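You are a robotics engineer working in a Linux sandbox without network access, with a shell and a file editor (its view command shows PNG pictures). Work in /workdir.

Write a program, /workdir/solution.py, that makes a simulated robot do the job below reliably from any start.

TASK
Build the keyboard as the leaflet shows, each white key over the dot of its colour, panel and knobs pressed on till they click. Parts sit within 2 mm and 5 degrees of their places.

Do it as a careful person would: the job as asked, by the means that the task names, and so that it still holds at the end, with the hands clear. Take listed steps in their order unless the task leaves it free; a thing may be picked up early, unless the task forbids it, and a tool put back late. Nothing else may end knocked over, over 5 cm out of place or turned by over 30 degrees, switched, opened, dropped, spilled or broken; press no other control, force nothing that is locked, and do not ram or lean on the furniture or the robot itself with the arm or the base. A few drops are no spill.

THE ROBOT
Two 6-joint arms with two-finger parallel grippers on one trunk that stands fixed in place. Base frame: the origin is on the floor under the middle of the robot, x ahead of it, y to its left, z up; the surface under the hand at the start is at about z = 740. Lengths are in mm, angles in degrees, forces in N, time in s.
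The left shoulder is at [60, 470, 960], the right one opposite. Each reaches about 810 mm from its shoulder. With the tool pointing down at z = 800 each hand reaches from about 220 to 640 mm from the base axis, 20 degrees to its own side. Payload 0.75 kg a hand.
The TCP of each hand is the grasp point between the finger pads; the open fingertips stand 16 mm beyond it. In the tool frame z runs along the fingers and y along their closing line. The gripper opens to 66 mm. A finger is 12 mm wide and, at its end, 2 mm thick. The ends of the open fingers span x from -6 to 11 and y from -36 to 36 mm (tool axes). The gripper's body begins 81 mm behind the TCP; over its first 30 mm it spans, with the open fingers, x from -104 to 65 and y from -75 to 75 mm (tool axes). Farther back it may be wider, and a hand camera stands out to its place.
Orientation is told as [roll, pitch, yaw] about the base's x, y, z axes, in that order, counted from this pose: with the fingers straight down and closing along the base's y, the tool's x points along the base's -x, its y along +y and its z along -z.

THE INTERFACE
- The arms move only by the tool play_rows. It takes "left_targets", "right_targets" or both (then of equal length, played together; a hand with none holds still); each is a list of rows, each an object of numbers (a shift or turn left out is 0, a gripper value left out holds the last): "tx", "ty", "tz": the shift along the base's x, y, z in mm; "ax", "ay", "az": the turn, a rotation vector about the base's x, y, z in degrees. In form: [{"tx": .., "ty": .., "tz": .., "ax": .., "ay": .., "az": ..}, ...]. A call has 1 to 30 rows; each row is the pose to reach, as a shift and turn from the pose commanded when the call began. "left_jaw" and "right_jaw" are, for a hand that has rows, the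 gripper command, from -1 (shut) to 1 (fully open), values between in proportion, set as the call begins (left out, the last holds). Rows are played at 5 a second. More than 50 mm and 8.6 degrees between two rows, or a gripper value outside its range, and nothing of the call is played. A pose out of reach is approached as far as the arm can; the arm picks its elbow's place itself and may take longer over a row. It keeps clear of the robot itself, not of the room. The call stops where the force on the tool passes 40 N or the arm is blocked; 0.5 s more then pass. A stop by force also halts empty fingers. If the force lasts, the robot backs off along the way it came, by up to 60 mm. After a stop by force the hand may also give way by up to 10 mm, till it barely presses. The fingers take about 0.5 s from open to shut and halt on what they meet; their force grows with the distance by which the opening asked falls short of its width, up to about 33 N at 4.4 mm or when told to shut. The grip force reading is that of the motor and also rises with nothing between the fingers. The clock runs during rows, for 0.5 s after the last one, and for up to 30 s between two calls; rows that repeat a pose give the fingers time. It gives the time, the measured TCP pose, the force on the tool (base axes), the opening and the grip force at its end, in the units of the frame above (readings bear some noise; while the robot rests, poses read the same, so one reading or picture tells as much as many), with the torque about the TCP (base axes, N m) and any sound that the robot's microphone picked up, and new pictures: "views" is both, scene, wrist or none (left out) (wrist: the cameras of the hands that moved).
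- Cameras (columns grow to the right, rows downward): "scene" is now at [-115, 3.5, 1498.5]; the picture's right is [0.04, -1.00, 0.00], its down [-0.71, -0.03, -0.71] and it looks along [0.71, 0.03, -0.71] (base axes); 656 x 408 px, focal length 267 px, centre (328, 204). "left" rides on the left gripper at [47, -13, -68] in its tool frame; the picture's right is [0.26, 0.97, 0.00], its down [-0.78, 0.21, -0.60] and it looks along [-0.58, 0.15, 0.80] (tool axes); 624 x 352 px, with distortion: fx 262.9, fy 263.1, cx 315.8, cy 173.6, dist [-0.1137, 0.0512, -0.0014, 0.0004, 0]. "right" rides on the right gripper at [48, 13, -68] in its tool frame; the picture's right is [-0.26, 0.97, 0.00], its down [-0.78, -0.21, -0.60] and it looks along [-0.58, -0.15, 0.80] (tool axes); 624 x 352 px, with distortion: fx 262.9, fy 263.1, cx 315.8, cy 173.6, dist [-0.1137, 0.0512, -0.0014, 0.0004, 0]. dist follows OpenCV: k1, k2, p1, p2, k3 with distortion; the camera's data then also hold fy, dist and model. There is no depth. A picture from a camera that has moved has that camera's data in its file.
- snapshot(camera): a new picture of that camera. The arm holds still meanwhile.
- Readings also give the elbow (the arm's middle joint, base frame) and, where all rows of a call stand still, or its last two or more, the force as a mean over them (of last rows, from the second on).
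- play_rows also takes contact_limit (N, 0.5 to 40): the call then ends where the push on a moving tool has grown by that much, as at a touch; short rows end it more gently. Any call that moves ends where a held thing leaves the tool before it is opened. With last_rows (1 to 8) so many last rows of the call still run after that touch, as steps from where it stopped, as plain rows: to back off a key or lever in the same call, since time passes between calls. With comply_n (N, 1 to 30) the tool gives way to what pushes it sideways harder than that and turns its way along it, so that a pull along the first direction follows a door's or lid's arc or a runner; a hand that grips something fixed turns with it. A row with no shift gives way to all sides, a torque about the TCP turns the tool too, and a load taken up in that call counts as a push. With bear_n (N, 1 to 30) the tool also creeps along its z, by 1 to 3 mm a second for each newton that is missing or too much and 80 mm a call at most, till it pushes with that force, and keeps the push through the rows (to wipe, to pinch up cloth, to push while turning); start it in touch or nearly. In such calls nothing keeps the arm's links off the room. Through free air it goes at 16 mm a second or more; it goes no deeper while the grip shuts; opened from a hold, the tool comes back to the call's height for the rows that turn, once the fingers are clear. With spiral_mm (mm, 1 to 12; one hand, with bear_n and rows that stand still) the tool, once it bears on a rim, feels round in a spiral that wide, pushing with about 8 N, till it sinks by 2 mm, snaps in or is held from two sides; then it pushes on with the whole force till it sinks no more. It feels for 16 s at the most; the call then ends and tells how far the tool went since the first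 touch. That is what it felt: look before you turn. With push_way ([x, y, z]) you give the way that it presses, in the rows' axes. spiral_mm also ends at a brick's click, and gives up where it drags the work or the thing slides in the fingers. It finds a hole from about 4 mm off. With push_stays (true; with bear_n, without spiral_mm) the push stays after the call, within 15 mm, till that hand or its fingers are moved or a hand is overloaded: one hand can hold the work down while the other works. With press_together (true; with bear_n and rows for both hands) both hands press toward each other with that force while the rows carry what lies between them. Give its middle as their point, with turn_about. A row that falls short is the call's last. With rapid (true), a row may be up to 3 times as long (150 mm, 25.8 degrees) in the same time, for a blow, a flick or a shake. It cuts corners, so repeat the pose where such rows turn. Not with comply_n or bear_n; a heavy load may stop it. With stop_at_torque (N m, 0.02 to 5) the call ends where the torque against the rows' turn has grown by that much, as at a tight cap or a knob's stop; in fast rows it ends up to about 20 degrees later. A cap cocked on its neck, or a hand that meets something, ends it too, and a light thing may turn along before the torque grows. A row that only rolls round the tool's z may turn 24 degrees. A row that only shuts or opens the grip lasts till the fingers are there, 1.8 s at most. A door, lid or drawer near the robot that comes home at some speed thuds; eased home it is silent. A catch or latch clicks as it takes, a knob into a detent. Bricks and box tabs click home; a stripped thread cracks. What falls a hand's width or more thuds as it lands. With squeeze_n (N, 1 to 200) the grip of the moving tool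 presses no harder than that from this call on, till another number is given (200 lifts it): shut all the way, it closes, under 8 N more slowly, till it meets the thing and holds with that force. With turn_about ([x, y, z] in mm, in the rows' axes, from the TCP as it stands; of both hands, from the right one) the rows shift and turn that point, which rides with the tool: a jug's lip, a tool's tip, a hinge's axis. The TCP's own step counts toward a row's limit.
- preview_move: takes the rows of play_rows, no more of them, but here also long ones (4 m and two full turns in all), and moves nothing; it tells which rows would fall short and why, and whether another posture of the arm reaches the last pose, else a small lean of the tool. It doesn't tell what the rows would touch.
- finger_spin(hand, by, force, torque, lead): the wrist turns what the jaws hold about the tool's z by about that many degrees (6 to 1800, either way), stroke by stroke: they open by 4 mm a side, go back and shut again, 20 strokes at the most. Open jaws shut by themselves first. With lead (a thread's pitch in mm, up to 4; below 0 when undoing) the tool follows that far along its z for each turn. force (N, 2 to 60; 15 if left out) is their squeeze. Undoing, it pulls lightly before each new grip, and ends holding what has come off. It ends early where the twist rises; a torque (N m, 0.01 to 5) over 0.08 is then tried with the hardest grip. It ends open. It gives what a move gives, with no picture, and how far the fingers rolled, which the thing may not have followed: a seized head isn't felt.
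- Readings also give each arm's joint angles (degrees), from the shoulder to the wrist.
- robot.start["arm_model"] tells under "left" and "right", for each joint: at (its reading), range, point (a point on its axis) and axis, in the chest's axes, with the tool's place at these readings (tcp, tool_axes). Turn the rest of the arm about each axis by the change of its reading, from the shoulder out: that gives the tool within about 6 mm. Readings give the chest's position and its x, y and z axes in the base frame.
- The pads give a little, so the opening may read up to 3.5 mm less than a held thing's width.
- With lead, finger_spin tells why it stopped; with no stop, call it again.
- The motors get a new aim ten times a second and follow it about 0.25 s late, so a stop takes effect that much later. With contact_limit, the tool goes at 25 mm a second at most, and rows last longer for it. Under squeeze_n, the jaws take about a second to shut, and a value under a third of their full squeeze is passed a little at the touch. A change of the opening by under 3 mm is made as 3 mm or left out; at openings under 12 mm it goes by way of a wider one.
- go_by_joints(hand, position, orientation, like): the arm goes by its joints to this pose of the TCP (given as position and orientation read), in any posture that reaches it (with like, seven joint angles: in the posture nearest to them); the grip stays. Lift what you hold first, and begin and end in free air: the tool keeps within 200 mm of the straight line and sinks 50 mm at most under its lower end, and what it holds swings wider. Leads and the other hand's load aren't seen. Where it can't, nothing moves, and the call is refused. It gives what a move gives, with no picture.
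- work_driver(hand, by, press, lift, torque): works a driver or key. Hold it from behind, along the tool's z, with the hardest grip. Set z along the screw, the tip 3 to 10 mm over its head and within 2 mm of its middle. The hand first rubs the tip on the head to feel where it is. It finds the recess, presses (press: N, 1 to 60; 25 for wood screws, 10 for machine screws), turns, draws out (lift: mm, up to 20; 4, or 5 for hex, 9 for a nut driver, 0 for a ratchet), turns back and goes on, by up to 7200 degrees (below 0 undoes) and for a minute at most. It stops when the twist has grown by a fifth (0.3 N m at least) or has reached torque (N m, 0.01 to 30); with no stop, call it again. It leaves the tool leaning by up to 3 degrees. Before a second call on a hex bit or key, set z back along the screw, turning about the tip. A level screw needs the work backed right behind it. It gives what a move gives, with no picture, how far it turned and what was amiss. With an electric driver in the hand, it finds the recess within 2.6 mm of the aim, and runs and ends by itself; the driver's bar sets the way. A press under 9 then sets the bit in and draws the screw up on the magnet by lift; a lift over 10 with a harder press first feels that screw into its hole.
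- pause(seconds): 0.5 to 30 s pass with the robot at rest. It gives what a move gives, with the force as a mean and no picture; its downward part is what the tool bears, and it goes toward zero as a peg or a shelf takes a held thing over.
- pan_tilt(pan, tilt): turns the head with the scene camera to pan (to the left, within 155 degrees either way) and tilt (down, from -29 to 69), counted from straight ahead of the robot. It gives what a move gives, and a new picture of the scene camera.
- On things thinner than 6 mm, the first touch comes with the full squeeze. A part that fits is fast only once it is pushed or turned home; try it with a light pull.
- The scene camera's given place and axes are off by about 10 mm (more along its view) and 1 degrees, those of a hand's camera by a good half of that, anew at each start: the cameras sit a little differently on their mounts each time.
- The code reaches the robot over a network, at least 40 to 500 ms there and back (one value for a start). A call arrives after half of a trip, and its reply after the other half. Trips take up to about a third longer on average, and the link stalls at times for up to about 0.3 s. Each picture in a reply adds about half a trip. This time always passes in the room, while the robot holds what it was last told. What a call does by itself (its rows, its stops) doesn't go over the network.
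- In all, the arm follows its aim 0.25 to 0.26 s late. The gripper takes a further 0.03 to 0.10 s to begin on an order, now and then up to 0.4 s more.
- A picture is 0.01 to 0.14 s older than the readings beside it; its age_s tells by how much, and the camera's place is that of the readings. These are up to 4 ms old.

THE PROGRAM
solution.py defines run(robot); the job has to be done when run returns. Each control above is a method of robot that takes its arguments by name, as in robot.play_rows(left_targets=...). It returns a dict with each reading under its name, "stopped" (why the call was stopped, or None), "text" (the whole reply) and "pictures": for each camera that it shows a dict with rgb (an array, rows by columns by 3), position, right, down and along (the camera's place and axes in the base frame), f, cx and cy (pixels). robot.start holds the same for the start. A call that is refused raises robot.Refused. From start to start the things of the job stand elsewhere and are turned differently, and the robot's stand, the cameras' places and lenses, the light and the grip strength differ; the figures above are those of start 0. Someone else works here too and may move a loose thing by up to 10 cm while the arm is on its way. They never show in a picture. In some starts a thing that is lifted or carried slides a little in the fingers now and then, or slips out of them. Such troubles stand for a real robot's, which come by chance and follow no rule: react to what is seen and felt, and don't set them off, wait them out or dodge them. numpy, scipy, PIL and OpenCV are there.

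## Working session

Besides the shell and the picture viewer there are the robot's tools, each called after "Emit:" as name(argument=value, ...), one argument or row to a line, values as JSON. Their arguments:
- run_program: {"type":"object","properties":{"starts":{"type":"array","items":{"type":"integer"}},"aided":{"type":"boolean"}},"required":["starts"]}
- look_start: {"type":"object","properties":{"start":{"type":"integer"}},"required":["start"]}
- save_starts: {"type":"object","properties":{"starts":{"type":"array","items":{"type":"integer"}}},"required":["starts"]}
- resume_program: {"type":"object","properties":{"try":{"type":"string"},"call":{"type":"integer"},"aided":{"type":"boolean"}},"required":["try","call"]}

Start 0 reads:
t: 0.0
left_position: [338.1, 106.3, 1047.0]
left_orientation: [0.7, 0.5, 0.0]
left_contact_force: [0.0, 1.2, 0.0]
left_ft_torque: [-0.01, -0.01, 0.02]
left_width: 65.9
left_finger_force: 0.0
left_joint angles: [52.6, 20.8, 0.0, 63.9, 0.0, 96.1, 52.5]
left_elbow: [158.2, 341.0, 1219.0]
right_position: [351.7, -226.6, 1041.4]
right_orientation: [-0.4, 0.4, 0.0]
right_contact_force: [-0.7, -0.4, 0.3]
right_ft_torque: [-0.01, 0.04, -0.01]
right_width: 65.9
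right_finger_force: 0.1
right_joint angles: [39.8, 4.3, 0.0, 88.3, 0.0, 87.9, 39.8]
right_elbow: [122.9, -417.1, 1254.9]
chest position: [-0.0, 0.1, 959.9]
chest axes: [[1.0, 0.0004, 0.0], [-0.0004, 1.0, 0.0], [0.0, 0.0, 1.0]]
head pan, tilt: [2.2, 44.9]
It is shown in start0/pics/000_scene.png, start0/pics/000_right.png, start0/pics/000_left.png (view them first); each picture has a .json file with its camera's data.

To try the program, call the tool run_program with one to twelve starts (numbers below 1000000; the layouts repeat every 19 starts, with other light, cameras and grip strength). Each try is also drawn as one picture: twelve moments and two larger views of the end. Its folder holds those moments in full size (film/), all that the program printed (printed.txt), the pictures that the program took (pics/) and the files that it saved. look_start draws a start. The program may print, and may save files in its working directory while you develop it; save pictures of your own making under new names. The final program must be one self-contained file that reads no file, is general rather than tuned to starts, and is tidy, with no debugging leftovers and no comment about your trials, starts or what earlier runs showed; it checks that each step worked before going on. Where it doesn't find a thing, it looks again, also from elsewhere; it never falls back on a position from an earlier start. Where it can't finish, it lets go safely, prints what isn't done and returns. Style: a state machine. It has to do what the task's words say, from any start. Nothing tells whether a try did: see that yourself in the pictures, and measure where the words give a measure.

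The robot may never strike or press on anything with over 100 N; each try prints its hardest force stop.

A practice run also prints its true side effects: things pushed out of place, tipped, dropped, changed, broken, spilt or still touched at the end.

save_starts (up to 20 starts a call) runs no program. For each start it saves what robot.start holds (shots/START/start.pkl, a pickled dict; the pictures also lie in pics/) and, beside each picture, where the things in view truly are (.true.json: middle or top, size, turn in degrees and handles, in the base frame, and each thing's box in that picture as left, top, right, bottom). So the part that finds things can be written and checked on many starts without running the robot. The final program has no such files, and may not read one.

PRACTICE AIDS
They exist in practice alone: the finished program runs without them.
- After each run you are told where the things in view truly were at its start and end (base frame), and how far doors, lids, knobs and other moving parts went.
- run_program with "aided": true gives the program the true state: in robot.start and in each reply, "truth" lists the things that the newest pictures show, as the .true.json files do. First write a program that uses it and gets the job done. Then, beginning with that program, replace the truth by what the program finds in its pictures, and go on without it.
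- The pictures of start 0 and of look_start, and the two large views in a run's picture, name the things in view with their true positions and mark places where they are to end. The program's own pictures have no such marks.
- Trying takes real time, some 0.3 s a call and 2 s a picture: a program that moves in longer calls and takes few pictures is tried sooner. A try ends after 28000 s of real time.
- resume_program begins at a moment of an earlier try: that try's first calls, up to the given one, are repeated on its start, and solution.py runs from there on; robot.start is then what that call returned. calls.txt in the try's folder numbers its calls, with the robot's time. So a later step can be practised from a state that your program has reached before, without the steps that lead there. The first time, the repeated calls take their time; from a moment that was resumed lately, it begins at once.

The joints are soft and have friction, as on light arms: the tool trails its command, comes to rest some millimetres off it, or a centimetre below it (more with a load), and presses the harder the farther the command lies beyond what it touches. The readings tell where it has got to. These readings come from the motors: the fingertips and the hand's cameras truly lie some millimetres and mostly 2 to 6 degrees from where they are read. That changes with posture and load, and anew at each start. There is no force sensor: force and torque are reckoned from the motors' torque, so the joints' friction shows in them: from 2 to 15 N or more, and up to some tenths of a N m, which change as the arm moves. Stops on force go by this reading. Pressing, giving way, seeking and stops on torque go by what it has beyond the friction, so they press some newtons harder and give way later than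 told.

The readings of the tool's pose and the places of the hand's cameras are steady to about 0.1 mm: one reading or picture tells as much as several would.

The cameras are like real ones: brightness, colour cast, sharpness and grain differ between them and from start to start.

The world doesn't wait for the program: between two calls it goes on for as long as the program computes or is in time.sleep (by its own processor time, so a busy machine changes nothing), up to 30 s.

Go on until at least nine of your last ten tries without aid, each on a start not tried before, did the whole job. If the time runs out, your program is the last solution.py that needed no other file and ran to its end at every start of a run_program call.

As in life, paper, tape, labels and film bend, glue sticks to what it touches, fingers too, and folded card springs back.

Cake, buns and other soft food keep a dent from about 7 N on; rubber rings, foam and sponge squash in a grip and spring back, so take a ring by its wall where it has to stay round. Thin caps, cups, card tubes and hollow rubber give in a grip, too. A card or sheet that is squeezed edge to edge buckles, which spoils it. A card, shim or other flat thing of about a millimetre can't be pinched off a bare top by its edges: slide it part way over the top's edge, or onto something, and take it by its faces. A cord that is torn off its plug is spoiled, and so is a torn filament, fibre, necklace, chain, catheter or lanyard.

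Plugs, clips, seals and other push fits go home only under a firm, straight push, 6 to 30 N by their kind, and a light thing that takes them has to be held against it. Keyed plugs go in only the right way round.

```bash
cd /workdir; ls -laR . | head -60; cat start0/pics/*.json; nproc; free -g; python3 -V
```

```text
.:
total 16
drwxr-xr-x  4 agent agent 4096 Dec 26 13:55 .
drwxr-xr-x 22 root  root  4096 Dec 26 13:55 ..
drwxr-xr-x  2 agent agent 4096 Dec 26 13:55 pics
drwxr-xr-x  3 agent agent 4096 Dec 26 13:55 start0

./pics:
total 8
drwxr-xr-x 2 agent agent 4096 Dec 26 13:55 .
drwxr-xr-x 4 agent agent 4096 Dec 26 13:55 ..

./start0:
total 12
drwxr-xr-x 3 agent agent 4096 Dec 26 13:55 .
drwxr-xr-x 4 agent agent 4096 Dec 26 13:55 ..
drwxr-xr-x 2 agent agent 4096 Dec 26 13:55 pics

./start0/pics:
total 1008
drwxr-xr-x 2 agent agent   4096 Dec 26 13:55 .
drwxr-xr-x 3 agent agent   4096 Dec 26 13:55 ..
-rw-r--r-- 1 agent agent    274 Jan  1  1970 000_left.json
-rw-r--r-- 1 agent agent 321734 Jan  1  1970 000_left.png
-rw-r--r-- 1 agent agent    277 Jan  1  1970 000_right.json
-rw-r--r-- 1 agent agent 311716 Jan  1  1970 000_right.png
-rw-r--r-- 1 agent agent    194 Jan  1  1970 000_scene.json
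-rw-r--r-- 1 agent agent 372189 Jan  1  1970 000_scene.png
{"position": [292.8, 92.4, 1116.3], "right": [-0.2575, 0.9661, 0.0157], "down": [0.7816, 0.1987, 0.5913], "along": [0.5681, 0.1646, -0.8063], "f": 262.9, "cx": 315.8, "cy": 173.6, "fy": 263.1, "dist": [-0.1137, 0.0512, -0.0014, 0.0004, 0], "model": "radial", "age_s": 0.036}{"position": [306.1, -214.0, 1109.4], "right": [0.2546, 0.967, -0.0071], "down": [0.7806, -0.2011, 0.5917], "along": [0.5708, -0.1562, -0.8061], "f": 262.9, "cx": 315.8, "cy": 173.6, "fy": 263.1, "dist": [-0.1137, 0.0512, -0.0014, 0.0004, 0], "model": "radial", "age_s": 0.043}{"position": [-115.0, 3.5, 1498.5], "right": [0.0382, -0.9993, 0.0], "down": [-0.7056, -0.027, -0.7081], "along": [0.7076, 0.0271, -0.7061], "f": 267.3, "cx": 328.0, "cy": 204.0, "age_s": 0.026}2
               total        used        free      shared  buff/cache   available
Mem:               3           0           3           0           0           3
Swap:              0           0           0
Python 3.13.15
```

View /workdir/start0/pics/000_scene.png

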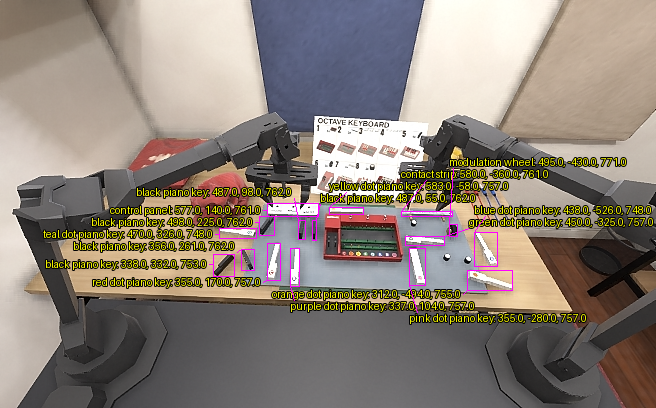

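View /workdir/start0/pics/000_left.png

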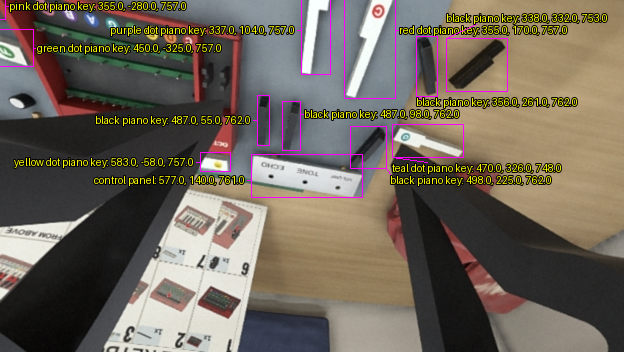

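View /workdir/start0/pics/000_right.png

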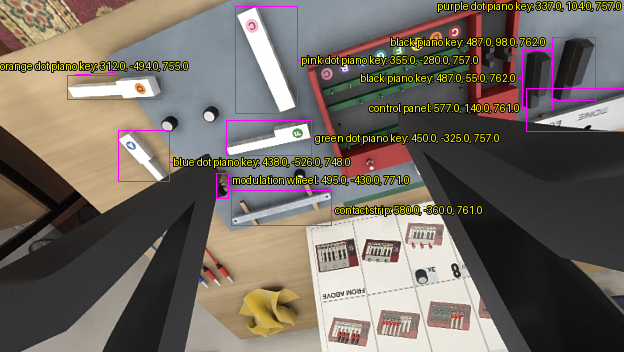

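Emit:
save_starts(
  starts=[0,1,2,3,4,5,6,7,8,9,10,11,12,13,14,15,16,17,18],
)

```text
shots/0: start.pkl, pics/000_scene.true.json, pics/000_right.true.json, pics/000_left.true.json
shots/1: start.pkl, pics/000_scene.true.json, pics/000_right.true.json, pics/000_left.true.json
shots/2: start.pkl, pics/000_scene.true.json, pics/000_right.true.json, pics/000_left.true.json
shots/3: start.pkl, pics/000_scene.true.json, pics/000_right.true.json, pics/000_left.true.json
shots/4: start.pkl, pics/000_scene.true.json, pics/000_right.true.json, pics/000_left.true.json
shots/5: start.pkl, pics/000_scene.true.json, pics/000_right.true.json, pics/000_left.true.json
shots/6: start.pkl, pics/000_scene.true.json, pics/000_right.true.json, pics/000_left.true.json
shots/7: start.pkl, pics/000_scene.true.json, pics/000_right.true.json, pics/000_left.true.json
shots/8: start.pkl, pics/000_scene.true.json, pics/000_right.true.json, pics/000_left.true.json
shots/9: start.pkl, pics/000_scene.true.json, pics/000_right.true.json, pics/000_left.true.json
shots/10: start.pkl, pics/000_scene.true.json, pics/000_right.true.json, pics/000_left.true.json
shots/11: start.pkl, pics/000_scene.true.json, pics/000_right.true.json, pics/000_left.true.json
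shots/12: start.pkl, pics/000_scene.true.json, pics/000_right.true.json, pics/000_left.true.json
shots/13: start.pkl, pics/000_scene.true.json, pics/000_right.true.json, pics/000_left.true.json
shots/14: start.pkl, pics/000_scene.true.json, pics/000_right.true.json, pics/000_left.true.json
shots/15: start.pkl, pics/000_scene.true.json, pics/000_right.true.json, pics/000_left.true.json
shots/16: start.pkl, pics/000_scene.true.json, pics/000_right.true.json, pics/000_left.true.json
shots/17: start.pkl, pics/000_scene.true.json, pics/000_right.true.json, pics/000_left.true.json
shots/18: start.pkl, pics/000_scene.true.json, pics/000_right.true.json, pics/000_left.true.json
```

Emit:
look_start(
  start=1,
)

```text
t: 0.0
left_position: [329.4, 129.8, 1004.9]
left_orientation: [0.6, 0.4, -0.1]
left_contact_force: [1.1, -0.1, 0.2]
left_ft_torque: [-0.01, 0.03, 0.0]
left_width: 66.0
left_finger_force: 0.1
left_joint angles: [51.6, 15.5, 0.0, 79.9, 0.0, 85.3, 51.5]
left_elbow: [146.0, 362.1, 1232.9]
right_position: [315.3, -162.2, 1090.6]
right_orientation: [-0.5, 0.5, 0.1]
right_contact_force: [0.0, -0.4, -0.3]
right_ft_torque: [0.0, -0.02, 0.01]
right_width: 66.0
right_finger_force: 0.1
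right_joint angles: [50.3, 8.9, 0.0, 72.9, 0.1, 99.0, 50.2]
right_elbow: [127.0, -388.9, 1246.9]
chest position: [0.1, 0.0, 959.9]
chest axes: [[1.0, 0.0, 0.0], [0.0, 1.0, 0.0], [0.0, 0.0, 1.0]]
head pan, tilt: [-1.8, 56.6]
pictures: runs/002_start1/pics/000_scene.png, runs/002_start1/pics/000_right.png, runs/002_start1/pics/000_left.png
```

```bash
cd /workdir; ls shots/0 shots/0/pics; cat shots/0/pics/000_scene.true.json; echo; python3 -c "
import pickle
d=pickle.load(open('shots/0/start.pkl','rb'))
for k,v in d.items():
    if k=='pictures':
        for c,p in v.items(): print(c,{a:(b if a!='rgb' else b.shape) for a,b in p.items()})
    else: print(k,v)
"
```

```text
shots/0:
pics
start.pkl

shots/0/pics:
000_left.json
000_left.png
000_left.true.json
000_right.json
000_right.png
000_right.true.json
000_scene.json
000_scene.png
000_scene.true.json
{"time_s": 0.0, "things": [{"name": "red dot piano key", "centre": [355.0, 170.0, 757.0], "size": [22.0, 125.0, 16.0], "yaw": -93.0, "tilt": 0, "foot_top_z": [749.0, 765.0], "box": [267, 243, 280, 280]}, {"name": "black piano key", "centre": [487.0, 55.0, 762.0], "size": [12.0, 76.0, 27.0], "yaw": -88.0, "tilt": 0, "foot_top_z": [749.0, 776.0], "box": [312, 220, 316, 240]}, {"name": "orange dot piano key", "centre": [312.0, -494.0, 755.0], "size": [22.0, 125.0, 16.0], "yaw": 165.0, "tilt": 7, "foot_top_z": [740.0, 771.0], "box": [467, 270, 512, 290]}, {"name": "black piano key", "centre": [487.0, 98.0, 762.0], "size": [12.0, 76.0, 27.0], "yaw": -92.0, "tilt": 0, "foot_top_z": [749.0, 776.0], "box": [298, 220, 305, 239]}, {"name": "yellow dot piano key", "centre": [583.0, -58.0, 757.0], "size": [22.0, 125.0, 16.0], "yaw": -178.0, "tilt": 0, "foot_top_z": [749.0, 765.0], "box": [329, 207, 363, 214]}, {"name": "green dot piano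 key", "centre": [450.0, -325.0, 757.0], "size": [22.0, 125.0, 16.0], "yaw": 174.0, "tilt": 0, "foot_top_z": [749.0, 765.0], "box": [405, 236, 444, 245]}, {"name": "black piano key", "centre": [356.0, 261.0, 762.0], "size": [12.0, 76.0, 27.0], "yaw": -55.0, "tilt": 0, "foot_top_z": [749.0, 776.0], "box": [241, 249, 254, 270]}, {"name": "teal dot piano key", "centre": [470.0, 326.0, 748.0], "size": [22.0, 125.0, 16.0], "yaw": -6.0, "tilt": 0, "foot_top_z": [740.0, 756.0], "box": [219, 228, 256, 238]}, {"name": "black piano key", "centre": [498.0, 225.0, 762.0], "size": [12.0, 76.0, 27.0], "yaw": -110.0, "tilt": 0, "foot_top_z": [749.0, 776.0], "box": [259, 216, 274, 235]}, {"name": "blue dot piano key", "centre": [438.0, -526.0, 748.0], "size": [22.0, 125.0, 16.0], "yaw": -85.0, "tilt": 0, "foot_top_z": [740.0, 756.0], "box": [474, 232, 497, 266]}, {"name": "black piano key", "centre": [338.0, 332.0, 753.0], "size": [12.0, 76.0, 27.0], "yaw": 62.0, "tilt": 0, "foot_top_z": [740.0, 767.0], "box": [213, 254, 234, 276]}, {"name": "purple dot piano key", "centre": [337.0, 104.0, 757.0], "size": [22.0, 125.0, 16.0], "yaw": -85.0, "tilt": 0, "foot_top_z": [749.0, 765.0], "box": [290, 248, 299, 286]}, {"name": "pink dot piano key", "centre": [355.0, -280.0, 757.0], "size": [22.0, 125.0, 16.0], "yaw": -89.0, "tilt": 0, "foot_top_z": [749.0, 765.0], "box": [409, 248, 425, 285]}, {"name": "contact strip", "centre": [580.0, -360.0, 761.0], "size": [184.0, 14.0, 9.0], "yaw": -90.0, "tilt": 0, "foot_top_z": [757.0, 766.0], "box": [401, 211, 452, 216]}, {"name": "modulation wheel", "centre": [495.0, -430.0, 771.0], "size": [28.0, 40.0, 40.0], "yaw": -90.0, "tilt": 15, "foot_top_z": [746.0, 795.0], "box": [449, 224, 457, 236]}, {"name": "control panel", "centre": [577.0, 140.0, 761.0],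 "size": [188.0, 55.0, 8.0], "yaw": -90.0, "tilt": 0, "foot_top_z": [757.0, 765.0], "box": [267, 203, 318, 216]}]}
stopped None
text t: 0.0
left_position: [338.1, 106.3, 1047.0]
left_orientation: [0.7, 0.5, 0.0]
left_contact_force: [0.0, 1.2, 0.0]
left_ft_torque: [-0.01, -0.01, 0.02]
left_width: 65.9
left_finger_force: 0.0
left_joint angles: [52.6, 20.8, 0.0, 63.9, 0.0, 96.1, 52.5]
left_elbow: [158.2, 341.0, 1219.0]
right_position: [351.7, -226.6, 1041.4]
right_orientation: [-0.4, 0.4, 0.0]
right_contact_force: [-0.7, -0.4, 0.3]
right_ft_torque: [-0.01, 0.04, -0.01]
right_width: 65.9
right_finger_force: 0.1
right_joint angles: [39.8, 4.3, 0.0, 88.3, 0.0, 87.9, 39.8]
right_elbow: [122.9, -417.1, 1254.9]
chest position: [-0.0, 0.1, 959.9]
chest axes: [[1.0, 0.0004, 0.0], [-0.0004, 1.0, 0.0], [0.0, 0.0, 1.0]]
head pan, tilt: [2.2, 44.9]
t 0.0
left_position [338.1, 106.3, 1047.0]
left_orientation [0.7, 0.5, 0.0]
left_contact_force [0.0, 1.2, 0.0]
left_ft_torque [-0.01, -0.01, 0.02]
left_width 65.9
left_finger_force 0.0
left_joint angles [52.6, 20.8, 0.0, 63.9, 0.0, 96.1, 52.5]
left_elbow [158.2, 341.0, 1219.0]
right_position [351.7, -226.6, 1041.4]
right_orientation [-0.4, 0.4, 0.0]
right_contact_force [-0.7, -0.4, 0.3]
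right_ft_torque [-0.01, 0.04, -0.01]
right_width 65.9
right_finger_force 0.1
right_joint angles [39.8, 4.3, 0.0, 88.3, 0.0, 87.9, 39.8]
right_elbow [122.9, -417.1, 1254.9]
chest position [-0.0, 0.1, 959.9]
chest axes [[1.0, 0.0004, 0.0], [-0.0004, 1.0, 0.0], [0.0, 0.0, 1.0]]
head pan, tilt [2.2, 44.9]
scene {'position': array([-115. ,    3.5, 1498.5]), 'right': array([ 0.0382, -0.9993,  0.    ]), 'down': array([-0.7056, -0.027 , -0.7081]), 'along': array([ 0.7076,  0.0271, -0.7061]), 'f': 267.3, 'cx': 328.0, 'cy': 204.0, 'age_s': 0.026, 'rgb': (408, 656, 3)}
right {'position': array([ 306.1, -214. , 1109.4]), 'right': array([ 0.2546,  0.967 , -0.0071]), 'down': array([ 0.7806, -0.2011,  0.5917]), 'along': array([ 0.5708, -0.1562, -0.8061]), 'f': 262.9, 'cx': 315.8, 'cy': 173.6, 'fy': 263.1, 'dist': array([-0.1137,  0.0512, -0.0014,  0.0004,  0.    ]), 'model': 'radial', 'age_s': 0.043, 'rgb': (352, 624, 3)}
left {'position': array([ 292.8,   92.4, 1116.3]), 'right': array([-0.2575,  0.9661,  0.0157]), 'down': array([0.7816, 0.1987, 0.5913]), 'along': array([ 0.5681,  0.1646, -0.8063]), 'f': 262.9, 'cx': 315.8, 'cy': 173.6, 'fy': 263.1, 'dist': array([-0.1137,  0.0512, -0.0014,  0.0004,  0.    ]), 'model': 'radial', 'age_s': 0.036, 'rgb': (352, 624, 3)}
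arm_model {'left': {'at': [52.58, 20.81, 0.0, 63.93, 0.03, 96.15, 52.52], 'range': [[-175.0, 175.0], [-104.0, 70.0], [0.0, 0.0], [2.0, 178.0], [-175.0, 175.0], [-105.0, 126.0], [-175.0, 175.0]], 'point': [[60.0, 470.0, -48.0], [60.0, 470.0, 0.0], [60.0, 470.0, 0.0], [158.6, 341.1, 259.3], [279.6, 183.0, 277.6], [340.1, 103.9, 286.8], [339.1, 105.1, 182.1]], 'axis': [[0.0, 0.0, -1.0], [0.7942, 0.6076, 0.0], [0.0, 0.0, 0.0], [0.7942, 0.6076, 0.0], [-0.605, 0.7909, -0.0917], [0.7943, 0.6076, -0.0004], [0.0097, -0.012, 0.9999]], 'slides': [False, False, False, False, False, False, False], 'tcp': [338.2, 106.3, 87.1], 'tool_axes': [[-1.0, 0.0003, 0.0089], [0.0004, 0.9999, 0.012], [-0.0089, 0.012, -0.9999]]}, 'right': {'at': [39.83, 4.31, 0.0, 88.31, -0.03, 87.93, 39.82], 'range': [[-175.0, 175.0], [-104.0, 70.0], [0.0, 0.0], [2.0, 178.0], [-175.0, 175.0], [-105.0, 126.0], [-175.0, 175.0]], 'point': [[60.0, -470.0, -48.1], [60.0, -470.0, 0.0], [60.0, -470.0, 0.0], [122.9, -417.5, 294.7], [276.3, -289.6, 285.6], [353.0, -225.6, 281.0], [352.3, -226.3, 176.3]], 'axis': [[0.0, 0.0, 1.0], [-0.6406, 0.7679, 0.0], [0.0, 0.0, 0.0], [-0.6406, 0.7679, 0.0], [0.7671, 0.6399, -0.0456], [-0.6406, 0.7679, -0.0006], [-0.007, -0.0066, -1.0]], 'slides': [False, False, False, False, False, False, False], 'tcp': [351.7, -226.9, 81.3], 'tool_axes': [[-1.0, 0.0005, 0.0062], [0.0005, 1.0, -0.0066], [-0.0062, -0.0066, -1.0]]}}
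```

View /workdir/runs/002_start1/pics/000_scene.png

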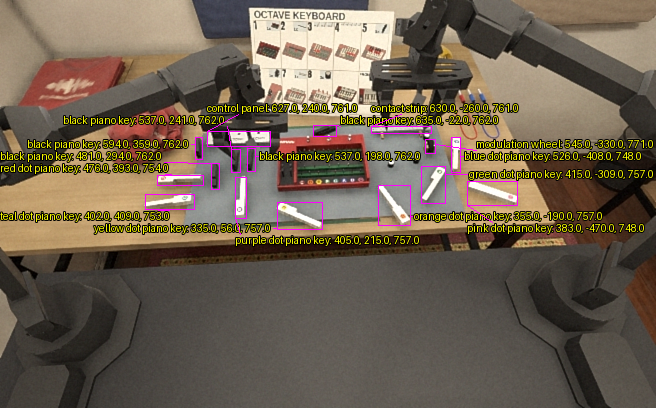

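```bash
cd /workdir; mkdir -p v tools; cat > tools/tab.py <<'E'
import json,pickle,sys
for s in range(19):
    seen={}
    for c in ['scene','left','right']:
        for t in json.load(open(f'shots/{s}/pics/000_{c}.true.json'))['things']:
            seen[(t['name'],tuple(t['centre']))]=t
    d=pickle.load(open(f'shots/{s}/start.pkl','rb'))
    print('--',s,d['left_position'],d['right_position'],d['head pan, tilt'],d['pictures']['scene']['position'],d['chest position'], round(d['pictures']['scene']['f']),d['pictures']['left']['f'])
    print('; '.join(f"{t['name'].split()[0]} {int(t['centre'][0])},{int(t['centre'][1])},{int(t['centre'][2])} y{int(t['yaw'])}"+(f" t{t['tilt']}" if t['tilt'] else '') for k,t in sorted(seen.items())))
E
python3 tools/tab.py
python3 -c "
from PIL import Image
im=Image.open('shots/0/pics/000_scene.png').crop((190,100,530,310)).resize((1360,840),Image.LANCZOS); im.save('v/a.png')
"
```

```text
-- 0 [338.1, 106.3, 1047.0] [351.7, -226.6, 1041.4] [2.2, 44.9] [-115.     3.5 1498.5] [-0.0, 0.1, 959.9] 267 262.9
black 338,332,753 y62; black 356,261,762 y-55; black 487,55,762 y-88; black 487,98,762 y-92; black 498,225,762 y-110; blue 438,-526,748 y-85; contact 580,-360,761 y-90; control 577,140,761 y-90; green 450,-325,757 y174; modulation 495,-430,771 y-90 t15; orange 312,-494,755 y165 t7; pink 355,-280,757 y-89; purple 337,104,757 y-85; red 355,170,757 y-93; teal 470,326,748 y-6; yellow 583,-58,757 y-178
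-- 1 [329.4, 129.8, 1004.9] [315.3, -162.2, 1090.6] [-1.8, 56.6] [-128.4   -2.5 1480.9] [0.1, 0.0, 959.9] 333 262.9
black 481,294,762 y94; black 537,198,762 y-92; black 537,241,762 y-91; black 594,359,762 y-80; black 635,-22,762 y-155; blue 526,-408,748 y74; contact 630,-260,761 y-90; control 627,240,761 y-90; green 415,-309,757 y52; modulation 545,-330,771 y-90 t15; orange 355,-190,757 y-66; pink 383,-470,748 y-29; purple 405,215,757 y-87; red 476,393,754 y173 t5; teal 402,409,753 y3 t5; yellow 335,56,757 y151
-- 2 [364.9, 203.6, 1018.9] [343.9, -84.8, 997.7] [-1.9, 59.5] [-132.2   -2.5 1477.1] [-0.0, 0.2, 960.0] 270 262.9
black 352,68,762 y144; black 437,392,758 y-22 t8; black 503,204,762 y-179; black 543,434,753 y74; black 570,295,762 y11; blue 354,-327,757 y-79; contact 630,-260,761 y-90; control 627,240,761 y-90; green 435,-414,753 y-126 t7; modulation 544,-330,771 y-90 t15; orange 405,-235,757 y-90; pink 405,-180,757 y-89; purple 405,215,757 y-87; red 405,270,757 y-93; teal 405,325,757 y-93; yellow 405,160,757 y-87
-- 3 [336.1, 112.4, 1023.7] [371.0, -191.7, 1002.8] [-17.7, 44.3] [-118.8  -28.1 1499.4] [-0.0, -0.2, 960.0] 244 262.9
black 537,148,762 y-92; black 537,191,762 y-91; black 561,253,762 y-176; black 575,358,753 y164; black 629,21,762 y-32; blue 348,-412,757 y-86; contact 630,-310,761 y-90; control 627,190,761 y-90; green 505,-457,748 y78; modulation 544,-380,771 y-90 t15; orange 405,-285,757 y-90; pink 405,-230,757 y-89; purple 405,165,757 y-87; red 409,243,757 y80; teal 424,336,754 y142 t6; yellow 330,59,757 y36
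-- 4 [284.2, 56.4, 1046.6] [343.4, -239.0, 998.7] [-8.8, 42.4] [-113.5  -14.5 1502.7] [0.1, -0.1, 959.9] 273 262.9
black 499,161,762 y-166; black 537,98,762 y-92; black 537,227,762 y-92; black 548,289,753 y-97; black 632,-146,762 y-138; blue 405,-390,757 y-90; contact 630,-360,761 y-90; control 627,140,761 y-90; green 386,-522,753 y160 t5; modulation 545,-430,771 y-90 t15; orange 405,-335,757 y-90; pink 405,-280,757 y-89; purple 405,115,757 y-87; red 405,170,757 y-93; teal 431,298,754 y-177 t5; yellow 331,-15,757 y30
-- 5 [342.1, 89.7, 995.0] [395.4, -316.2, 1010.5] [-3.2, 46.8] [-117.    -5.  1495.5] [-0.1, -0.1, 959.9] 326 262.9
black 350,-85,762 y-61; black 390,330,753 y-47; black 537,98,762 y-92; black 544,308,753 y25; black 549,195,762 y-39; blue 357,-397,757 y-92; contact 630,-360,761 y-90; control 627,140,761 y-90; green 405,-445,757 y-89; modulation 544,-430,771 y-90 t15; orange 405,-335,757 y-90; pink 405,-280,757 y-89; purple 405,115,757 y-87; red 405,170,757 y-93; teal 405,225,757 y-93; yellow 352,68,757 y-91
-- 6 [278.4, 80.9, 1060.4] [361.5, -209.9, 1047.5] [-12.8, 55.5] [-128.9  -17.7 1482.5] [-0.1, 0.0, 960.2] 286 262.9
black 305,-16,762 y176; black 458,243,762 y98; black 487,98,762 y-92; black 487,141,762 y-91; black 501,338,753 y-118; blue 355,-390,757 y-90; contact 580,-360,761 y-90; control 577,140,761 y-90; green 380,-465,757 y105; modulation 494,-430,771 y-90 t15; orange 355,-335,757 y-90; pink 503,-326,757 y-154; purple 355,115,757 y-87; red 355,170,757 y-93; teal 350,258,757 y-143 t10; yellow 355,60,757 y-87
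-- 7 [354.4, 222.6, 1030.6] [339.2, -102.8, 1023.0] [-2.0, 54.7] [-126.    -2.8 1483.6] [-0.2, -0.1, 960.0] 246 262.9
black 352,-63,762 y28; black 433,433,753 y-180; black 521,412,753 y79; black 537,198,762 y-92; black 537,284,762 y-88; blue 372,-430,753 y-145 t5; contact 630,-260,761 y-90; control 627,240,761 y-90; green 405,-345,757 y-89; modulation 545,-330,771 y-90 t15; orange 403,-274,757 y94; pink 405,-180,757 y-89; purple 405,215,757 y-87; red 405,270,757 y-93; teal 405,325,757 y-93; yellow 483,155,757 y-87
-- 8 [327.6, 259.7, 1075.5] [277.9, -81.3, 1050.1] [-6.8, 46.0] [-116.7  -10.7 1496.7] [0.1, -0.1, 959.9] 294 262.9
black 340,310,762 y-82; black 474,443,753 y-175; black 487,155,762 y-88; black 487,198,762 y-92; black 487,266,762 y126; blue 447,-436,748 y130; contact 580,-260,761 y-90; control 577,240,761 y-90; green 393,-334,757 y75; modulation 495,-330,771 y-90 t14; orange 355,-235,757 y-90; pink 355,-180,757 y-89; purple 355,215,757 y-87; red 355,400,748 y101; teal 468,324,757 y-97; yellow 355,160,757 y-87
-- 9 [325.6, 719.0, 1046.3] [332.9, -120.5, 1001.4] [5.4, 44.8] [-115.2    8.7 1498.7] [-0.1, 0.1, 959.9] 325 262.9
black 560,329,760 y-3 t9; black 577,159,762 y101; black 587,191,762 y-91; black 587,234,762 y-88; black 595,103,762 y88; blue 455,-340,757 y-90; contact 680,-310,761 y-90; control 677,190,761 y-90; green 455,-395,757 y-89; modulation 594,-380,771 y-90 t15; orange 417,-247,757 y172; pink 482,-467,748 y-90; purple 455,165,757 y-87; red 482,414,748 y-21; teal 473,243,757 y-133; yellow 455,110,757 y-87
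-- 10 [272.2, 101.6, 1066.6] [348.8, -231.5, 1089.1] [-4.0, 54.3] [-125.6   -5.8 1484.2] [-0.1, -0.0, 960.0] 315 262.9
black 472,313,753 y48; black 570,208,762 y116; black 587,55,762 y-88; black 587,98,762 y-92; black 587,141,762 y-91; blue 541,-530,748 y130; contact 680,-360,761 y-90; control 677,140,761 y-90; green 488,-439,757 y84; modulation 595,-430,771 y-90 t15; orange 482,-335,757 y99; pink 455,-280,757 y-89; purple 455,115,757 y-87; red 455,170,757 y-93; teal 455,225,757 y-93; yellow 426,-24,757 y17
-- 11 [278.0, 82.0, 1082.7] [317.6, -157.6, 1066.8] [-5.0, 58.8] [-131.4   -6.6 1478.1] [0.1, 0.2, 960.1] 339 262.9
black 378,235,762 y-89; black 516,197,762 y-123; black 520,255,762 y-111; black 537,148,762 y-92; black 620,-10,762 y1; blue 472,-333,757 y-176; contact 630,-310,761 y-90; control 627,190,761 y-90; green 379,-455,754 y-65 t5; modulation 544,-380,771 y-90 t15; orange 349,-279,757 y-77; pink 405,-230,757 y-89; purple 405,165,757 y-87; red 528,350,748 y-97; teal 405,275,757 y-93; yellow 405,110,757 y-87
-- 12 [331.9, 122.7, 990.2] [378.6, -177.4, 1008.8] [8.2, 55.6] [-127.8   11.4 1482.4] [0.0, 0.0, 960.1] 324 262.9
black 325,-67,762 y69; black 466,403,753 y-162; black 521,296,762 y147; black 537,148,762 y-92; black 538,191,762 y-91; blue 405,-340,757 y-90; contact 630,-310,761 y-90; control 627,190,761 y-90; green 427,-416,757 y-71; modulation 545,-380,771 y-90 t13; orange 405,-285,757 y-90; pink 405,-230,757 y-89; purple 405,165,757 y-87; red 405,220,757 y-93; teal 405,275,757 y-93; yellow 330,78,757 y-34
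-- 13 [353.7, 17.5, 967.0] [372.5, -386.0, 1034.4] [-18.7, 45.5] [-120.4  -29.4 1497.5] [-0.1, -0.3, 960.2] 266 262.9
black 340,-19,762 y2; black 429,304,753 y83; black 506,228,760 y26 t10; black 537,48,762 y-92; black 537,91,762 y-91; blue 405,-440,757 y-90; contact 630,-410,761 y-90; control 627,90,761 y-90; green 493,-498,757 y179; modulation 544,-480,771 y-90 t15; orange 405,-385,757 y-90; pink 394,-552,751 y-89 t90; purple 405,65,757 y-87; red 405,120,757 y-93; teal 396,237,748 y96 t180; yellow 363,-164,757 y-22
-- 14 [291.3, 749.1, 1006.9] [337.3, -107.7, 1031.3] [-13.9, 61.9] [-137.5  -17.4 1474. ] [-0.2, 0.0, 960.1] 287 262.9
black 537,155,762 y-88; black 537,198,762 y-92; black 537,241,762 y-91; black 537,284,762 y-88; black 537,327,762 y-92; blue 386,-426,748 y-75; contact 630,-260,761 y-90; control 627,240,761 y-90; green 405,-345,757 y-89; modulation 545,-330,771 y-90 t15; orange 405,-235,757 y-90; pink 405,-180,757 y-89; purple 405,215,757 y-87; red 423,355,757 y-48; teal 598,372,752 y87 t28; yellow 336,116,757 y47
-- 15 [334.7, 116.9, 1049.2] [330.2, -128.8, 1057.8] [-8.0, 43.9] [-114.8  -13.  1500.2] [-0.1, 0.0, 960.2] 274 262.9
black 388,91,762 y-172; black 481,412,753 y136; black 502,201,762 y165; black 537,284,762 y-88; black 570,406,753 y86; blue 405,-290,757 y-90; contact 630,-260,761 y-90; control 627,240,761 y-90; green 362,-430,753 y180 t5; modulation 545,-330,771 y-90 t15; orange 405,-235,757 y-90; pink 441,-185,757 y-100; purple 405,215,757 y-87; red 405,270,757 y-93; teal 386,405,753 y32 t5; yellow 343,-71,757 y158
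-- 16 [311.6, 169.6, 1079.6] [335.4, -114.1, 1035.9] [-10.8, 58.9] [-132.6  -14.3 1478. ] [0.1, 0.2, 960.0] 284 262.9
black 421,270,762 y-83; black 533,373,760 y1 t11; black 537,155,762 y-88; black 537,198,762 y-92; black 537,241,762 y-91; blue 405,-290,757 y-90; contact 630,-260,761 y-90; control 627,240,761 y-90; green 405,-345,757 y-89; modulation 545,-330,771 y-90 t15; orange 405,-235,757 y-90; pink 405,-180,757 y-89; purple 405,215,757 y-87; red 432,429,748 y-112; teal 405,325,757 y-93; yellow 372,-34,757 y170
-- 17 [271.6, 101.3, 1076.5] [332.2, -122.4, 1043.1] [-0.4, 54.2] [-1.2520e+02 -5.0000e-01  1.4844e+03] [-0.2, -0.2, 960.1] 270 262.9
black 355,12,762 y-70; black 414,209,762 y106; black 537,148,762 y-92; black 537,191,762 y-91; black 607,329,746 y99 t90; blue 503,-279,757 y-168; contact 630,-310,761 y-90; control 627,190,761 y-90; green 372,-445,755 y121 t9; modulation 544,-380,771 y-90 t15; orange 405,-285,757 y-90; pink 678,-348,752 y2 t27; purple 405,165,757 y-87; red 447,390,748 y72; teal 380,258,757 y95; yellow 405,110,757 y-87
-- 18 [395.3, 306.1, 1037.6] [284.6, -57.0, 1060.0] [-5.4, 59.7] [-132.7   -7.  1476.9] [-0.2, -0.0, 960.0] 280 262.9
black 325,387,758 y48 t10; black 482,434,753 y-89; black 487,155,762 y-88; black 487,198,762 y-92; black 535,385,753 y-61; blue 355,-290,757 y-90; contact 580,-260,761 y-90; control 577,240,761 y-90; green 355,-345,757 y-89; modulation 494,-330,771 y-90 t15; orange 412,-242,757 y101; pink 302,-172,757 y-170; purple 355,215,757 y-87; red 341,275,757 y100; teal 355,325,757 y-93; yellow 250,118,751 y176 t90
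```

View /workdir/v/a.png

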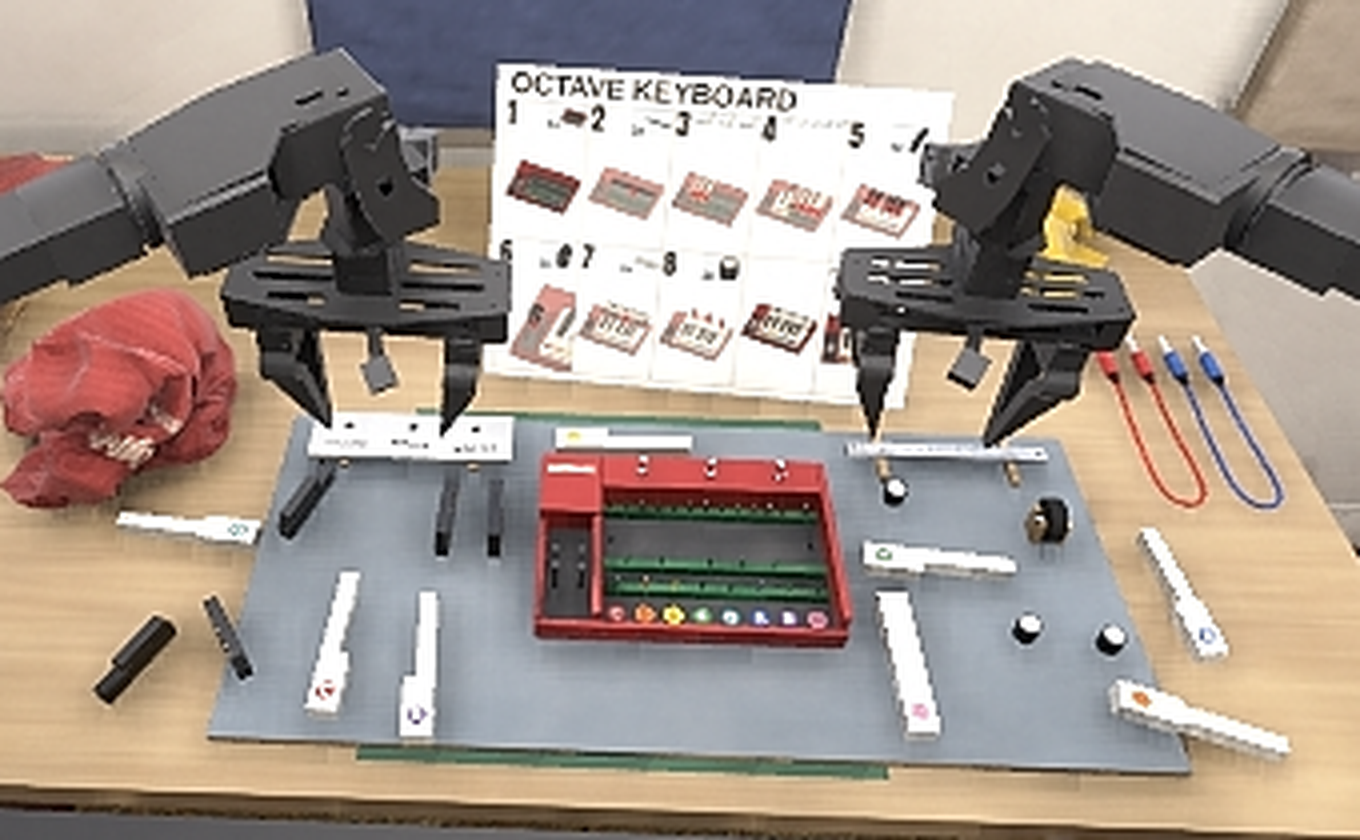

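```bash
cd /workdir; cat > tools/base.py <<'E'
import numpy as np, cv2, pickle, time
from scipy.spatial.transform import Rotation as Rot
R0=np.diag([-1.,1,-1])
def rpy(r,p,y): return Rot.from_euler('xyz',[r,p,y],degrees=True).as_matrix()@R0
class Arm:
    def __init__(s,robot,side):
        s.r=robot; s.side=side; s.last=robot.start
        s.cp,s.cR=s.pose()
    def pose(s):
        return np.array(s.last[s.side+'_position'],float), rpy(*s.last[s.side+'_orientation'])
    def go(s,p,R,step=40,astep=7,hold=1,**kw):
        p=np.array(p,float)
        while True:
            d=p-s.cp; rv=Rot.from_matrix(R@s.cR.T).as_rotvec(degrees=True)
            n=max(1,int(np.ceil(max(np.linalg.norm(d)/step,np.linalg.norm(rv)/astep))))
            m=min(n,30-hold)
            rows=[dict(zip(('tx','ty','tz','ax','ay','az'),map(float,np.r_[d,rv]*k/n))) for k in list(range(1,m+1))+[m]*hold]
            k2=dict(kw)
            if m<n: k2.pop('views',None)
            s.last=s.r.play_rows(**{s.side+'_targets':rows},**k2)
            s.cp=s.cp+d*m/n; s.cR=Rot.from_rotvec(rv*m/n,degrees=True).as_matrix()@s.cR
            if s.last['stopped']:
                print('STOP',s.last['stopped']); s.cp,s.cR=s.pose(); return s.last
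            if m==n: return s.last
CAMP={'left':np.array([47,-13,-68.]),'right':np.array([48,13,-68.])}
CAMA={'left':np.array([-.58,.15,.8]),'right':np.array([-.58,-.15,.8])}
def look(arm,target,dist,R,**kw):
    a=R@CAMA[arm.side]; a/=np.linalg.norm(a)
    p=np.array(target)-a*dist-R@CAMP[arm.side]
    return arm.go(p,R,views='wrist',**kw)
E
cat tools/base.py > solution.py; cat >> solution.py <<'E'
def run(robot):
    L=Arm(robot,'left'); Rr=Arm(robot,'right')
    print(robot.start.get('truth'))
    L.go([330,300,1000],rpy(0,0,0))
    r=look(Rr,[760,-100,850],260,rpy(0,-35,9)); print(r['text'])
    r=look(Rr,[480,-110,770],220,rpy(0,20,9)); print(r['text'])
    Rr.go([330,-400,1000],rpy(0,0,0))
    r=robot.pan_tilt(pan=-7,tilt=45); print(r['text'])
E
```

```text
(no output)
```

Emit:
run_program(
  starts=[0],
  aided=true,
)

```text
start 0: the program ran to its end; ended at 12 s after 5 calls; force stops 0; side effects: none; picture: runs/003_start0/film.png
truly, at the start (base frame, mm): red dot piano key middle [355.0, 170.0, 757.0], turned -93.0 degrees; black piano key middle [487.0, 55.0, 762.0], turned -88.0 degrees; orange dot piano key middle [312.0, -494.0, 755.0], turned 165.0 degrees; black piano key middle [487.0, 98.0, 762.0], turned -92.0 degrees; yellow dot piano key middle [583.0, -58.0, 757.0], turned -178.0 degrees; green dot piano key middle [450.0, -325.0, 757.0], turned 174.0 degrees; black piano key middle [356.0, 261.0, 762.0], turned -55.0 degrees; teal dot piano key middle [470.0, 326.0, 748.0], turned -6.0 degrees; black piano key middle [498.0, 225.0, 762.0], turned -110.0 degrees; blue dot piano key middle [438.0, -526.0, 748.0], turned -85.0 degrees; black piano key middle [338.0, 332.0, 753.0], turned 62.0 degrees; purple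 dot piano key middle [337.0, 104.0, 757.0], turned -85.0 degrees; pink dot piano key middle [355.0, -280.0, 757.0], turned -89.0 degrees; contact strip middle [580.0, -360.0, 761.0], turned -90.0 degrees; modulation wheel middle [495.0, -430.0, 771.0], turned -90.0 degrees; control panel middle [577.0, 140.0, 761.0], turned -90.0 degrees
truly, at the end (base frame, mm): red dot piano key middle [355.0, 170.0, 757.0], turned -93.0 degrees; black piano key middle [487.0, 55.0, 762.0], turned -88.0 degrees; orange dot piano key middle [312.0, -494.0, 755.0], turned 165.0 degrees; black piano key middle [487.0, 98.0, 762.0], turned -92.0 degrees; yellow dot piano key middle [583.0, -58.0, 757.0], turned -178.0 degrees; green dot piano key middle [450.0, -325.0, 757.0], turned 174.0 degrees; black piano key middle [356.0, 261.0, 762.0], turned -55.0 degrees; teal dot piano key middle [470.0, 326.0, 748.0], turned -6.0 degrees; black piano key middle [498.0, 225.0, 762.0], turned -110.0 degrees; blue dot piano key middle [438.0, -526.0, 748.0], turned -85.0 degrees; black piano key middle [338.0, 332.0, 753.0], turned 62.0 degrees; purple dot piano key middle [337.0, 104.0, 757.0], turned -85.0 degrees; pink dot piano key middle [355.0, -280.0, 757.0], turned -89.0 degrees; contact strip middle [580.0, -360.0, 761.0], turned -90.0 degrees; modulation wheel middle [495.0, -430.0, 771.0], turned -90.0 degrees; control panel middle [577.0, 140.0, 761.0], turned -90.0 degrees
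0.0, 771.0], 'size': [28.0, 40.0, 40.0], 'yaw': -90.0, 'tilt': 15, 'foot_top_z': [746.0, 795.0]}, {'name': 'control panel', 'centre': [577.0, 140.0, 761.0], 'size': [188.0, 55.0, 8.0], 'yaw': -90.0, 'tilt': 0, 'foot_top_z': [757.0, 765.0]}]
t: 4.5
left_position: [330.7, 300.8, 1001.3]
left_orientation: [-0.1, 0.5, 0.1]
left_contact_force: [5.2, -3.2, 1.5]
left_ft_torque: [0.16, 0.1, -0.02]
left_width: 65.9
left_finger_force: 0.1
left_joint angles: [31.8, -6.1, 0.0, 108.3, 0.4, 78.1, 31.7]
left_elbow: [83.1, 455.9, 1265.2]
right_position: [587.0, -102.4, 904.0]
right_orientation: [-0.2, -34.3, 9.3]
right_contact_force: [-8.8, -7.2, -0.7]
right_ft_torque: [-0.11, 0.17, -0.04]
right_width: 65.9
right_finger_force: 0.2
right_joint angles: [40.1, 43.9, 0.0, 58.8, -22.6, 49.3, 41.4]
right_elbow: [252.2, -308.0, 1134.9]
right joints allow a turn about the tool's z of: [130.0, -210.0]
chest position: [-0.0, 0.1, 959.9]
chest axes: [[1.0, 0.0, 0.0], [0.0, 1.0, 0.0], [0.0, 0.0, 1.0]]
head pan, tilt: [2.2, 44.9]
t: 7.2
left_position: [330.4, 300.7, 1001.0]
left_orientation: [-0.2, 0.5, 0.1]
left_contact_force: [3.6, -3.5, 0.9]
left_ft_torque: [0.11, 0.12, -0.01]
left_width: 65.9
left_finger_force: 0.1
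left_joint angles: [31.8, -6.2, 0.0, 108.4, 0.4, 78.1, 31.7]
left_elbow: [83.1, 455.9, 1265.2]
right_position: [440.1, -97.7, 899.0]
right_orientation: [0.0, 19.6, 8.6]
right_contact_force: [-10.7, -10.3, -1.5]
right_ft_torque: [0.12, -0.16, -0.03]
right_width: 65.9
right_finger_force: 0.1
right_joint angles: [40.6, 59.7, 0.0, 25.0, 11.1, 111.7, 34.5]
right_elbow: [280.1, -282.0, 1060.0]
right joints allow a turn about the tool's z of: [140.0, -210.0]
chest position: [-0.0, 0.1, 959.9]
chest axes: [[1.0, 0.0, 0.0], [0.0, 1.0, 0.0], [0.0, 0.0, 1.0]]
head pan, tilt: [2.2, 44.9]
t: 11.7
left_position: [330.1, 301.0, 1001.0]
left_orientation: [-0.2, 0.5, 0.1]
left_contact_force: [3.4, -2.7, 0.7]
left_ft_torque: [0.12, 0.11, 0.02]
left_width: 65.9
left_finger_force: 0.0
left_joint angles: [31.7, -6.3, 0.0, 108.5, 0.4, 78.1, 31.7]
left_elbow: [83.1, 455.9, 1265.2]
right_position: [329.6, -399.8, 998.9]
right_orientation: [0.3, 0.8, -0.1]
right_contact_force: [5.2, 0.6, 1.4]
right_ft_torque: [-0.04, 0.16, -0.06]
right_width: 65.9
right_finger_force: 0.1
right_joint angles: [14.2, -13.4, 0.0, 116.3, 0.5, 77.8, 14.2]
right_elbow: [48.9, -472.9, 1266.0]
chest position: [-0.0, 0.1, 959.9]
chest axes: [[1.0, 0.0, 0.0], [0.0, 1.0, 0.0], [0.0, 0.0, 1.0]]
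head pan, tilt: [-7.1, 44.9]
```

```bash
cd /workdir; ls -R runs/003_start0; cat runs/003_start0/calls.txt; cat > tools/up.py <<'E'
import sys
from PIL import Image
# up.py out scale cols files... (file[:l,t,r,b])
out=sys.argv[1]; sc=float(sys.argv[2]); cols=int(sys.argv[3]); ims=[]
for f in sys.argv[4:]:
    box=None
    if ':' in f: f,b=f.split(':'); box=tuple(map(int,b.split(',')))
    im=Image.open(f).convert('RGB')
    if box: im=im.crop(box)
    if 'left' in f or 'right' in f:
        import os
        if os.environ.get('FLIP'): im=im.rotate(180)
    ims.append(im.resize((int(im.width*sc),int(im.height*sc)),Image.BICUBIC))
w=max(i.width for i in ims); h=max(i.height for i in ims); rows=(len(ims)+cols-1)//cols
M=Image.new('RGB',(w*min(cols,len(ims)),h*rows))
for k,i in enumerate(ims): M.paste(i,(k%cols*w,k//cols*h))
M.save(out)
E
FLIP=1 python3 tools/up.py v/a.png 2.2 1 runs/003_start0/pics/*_right.png
```

```text
runs/003_start0:
calls.txt
film
film.png
pics
printed.txt
solution.py

runs/003_start0/film:
00_0s.png
01_0s.png
02_7s.png
03_7s.png
04_7s.png
05_7s.png
06_12s.png
07_12s.png
08_12s.png
09_12s.png
10_12s.png
11_12s.png

runs/003_start0/pics:
000_left.json
000_left.png
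000_right.json
000_right.png
000_scene.json
000_scene.png
002_right.json
002_right.png
003_right.json
003_right.png
006_scene.json
006_scene.png
1 1.9 s play_rows
2 4.5 s play_rows
3 7.2 s play_rows
4 10.3 s play_rows
5 11.7 s pan_tilt
```

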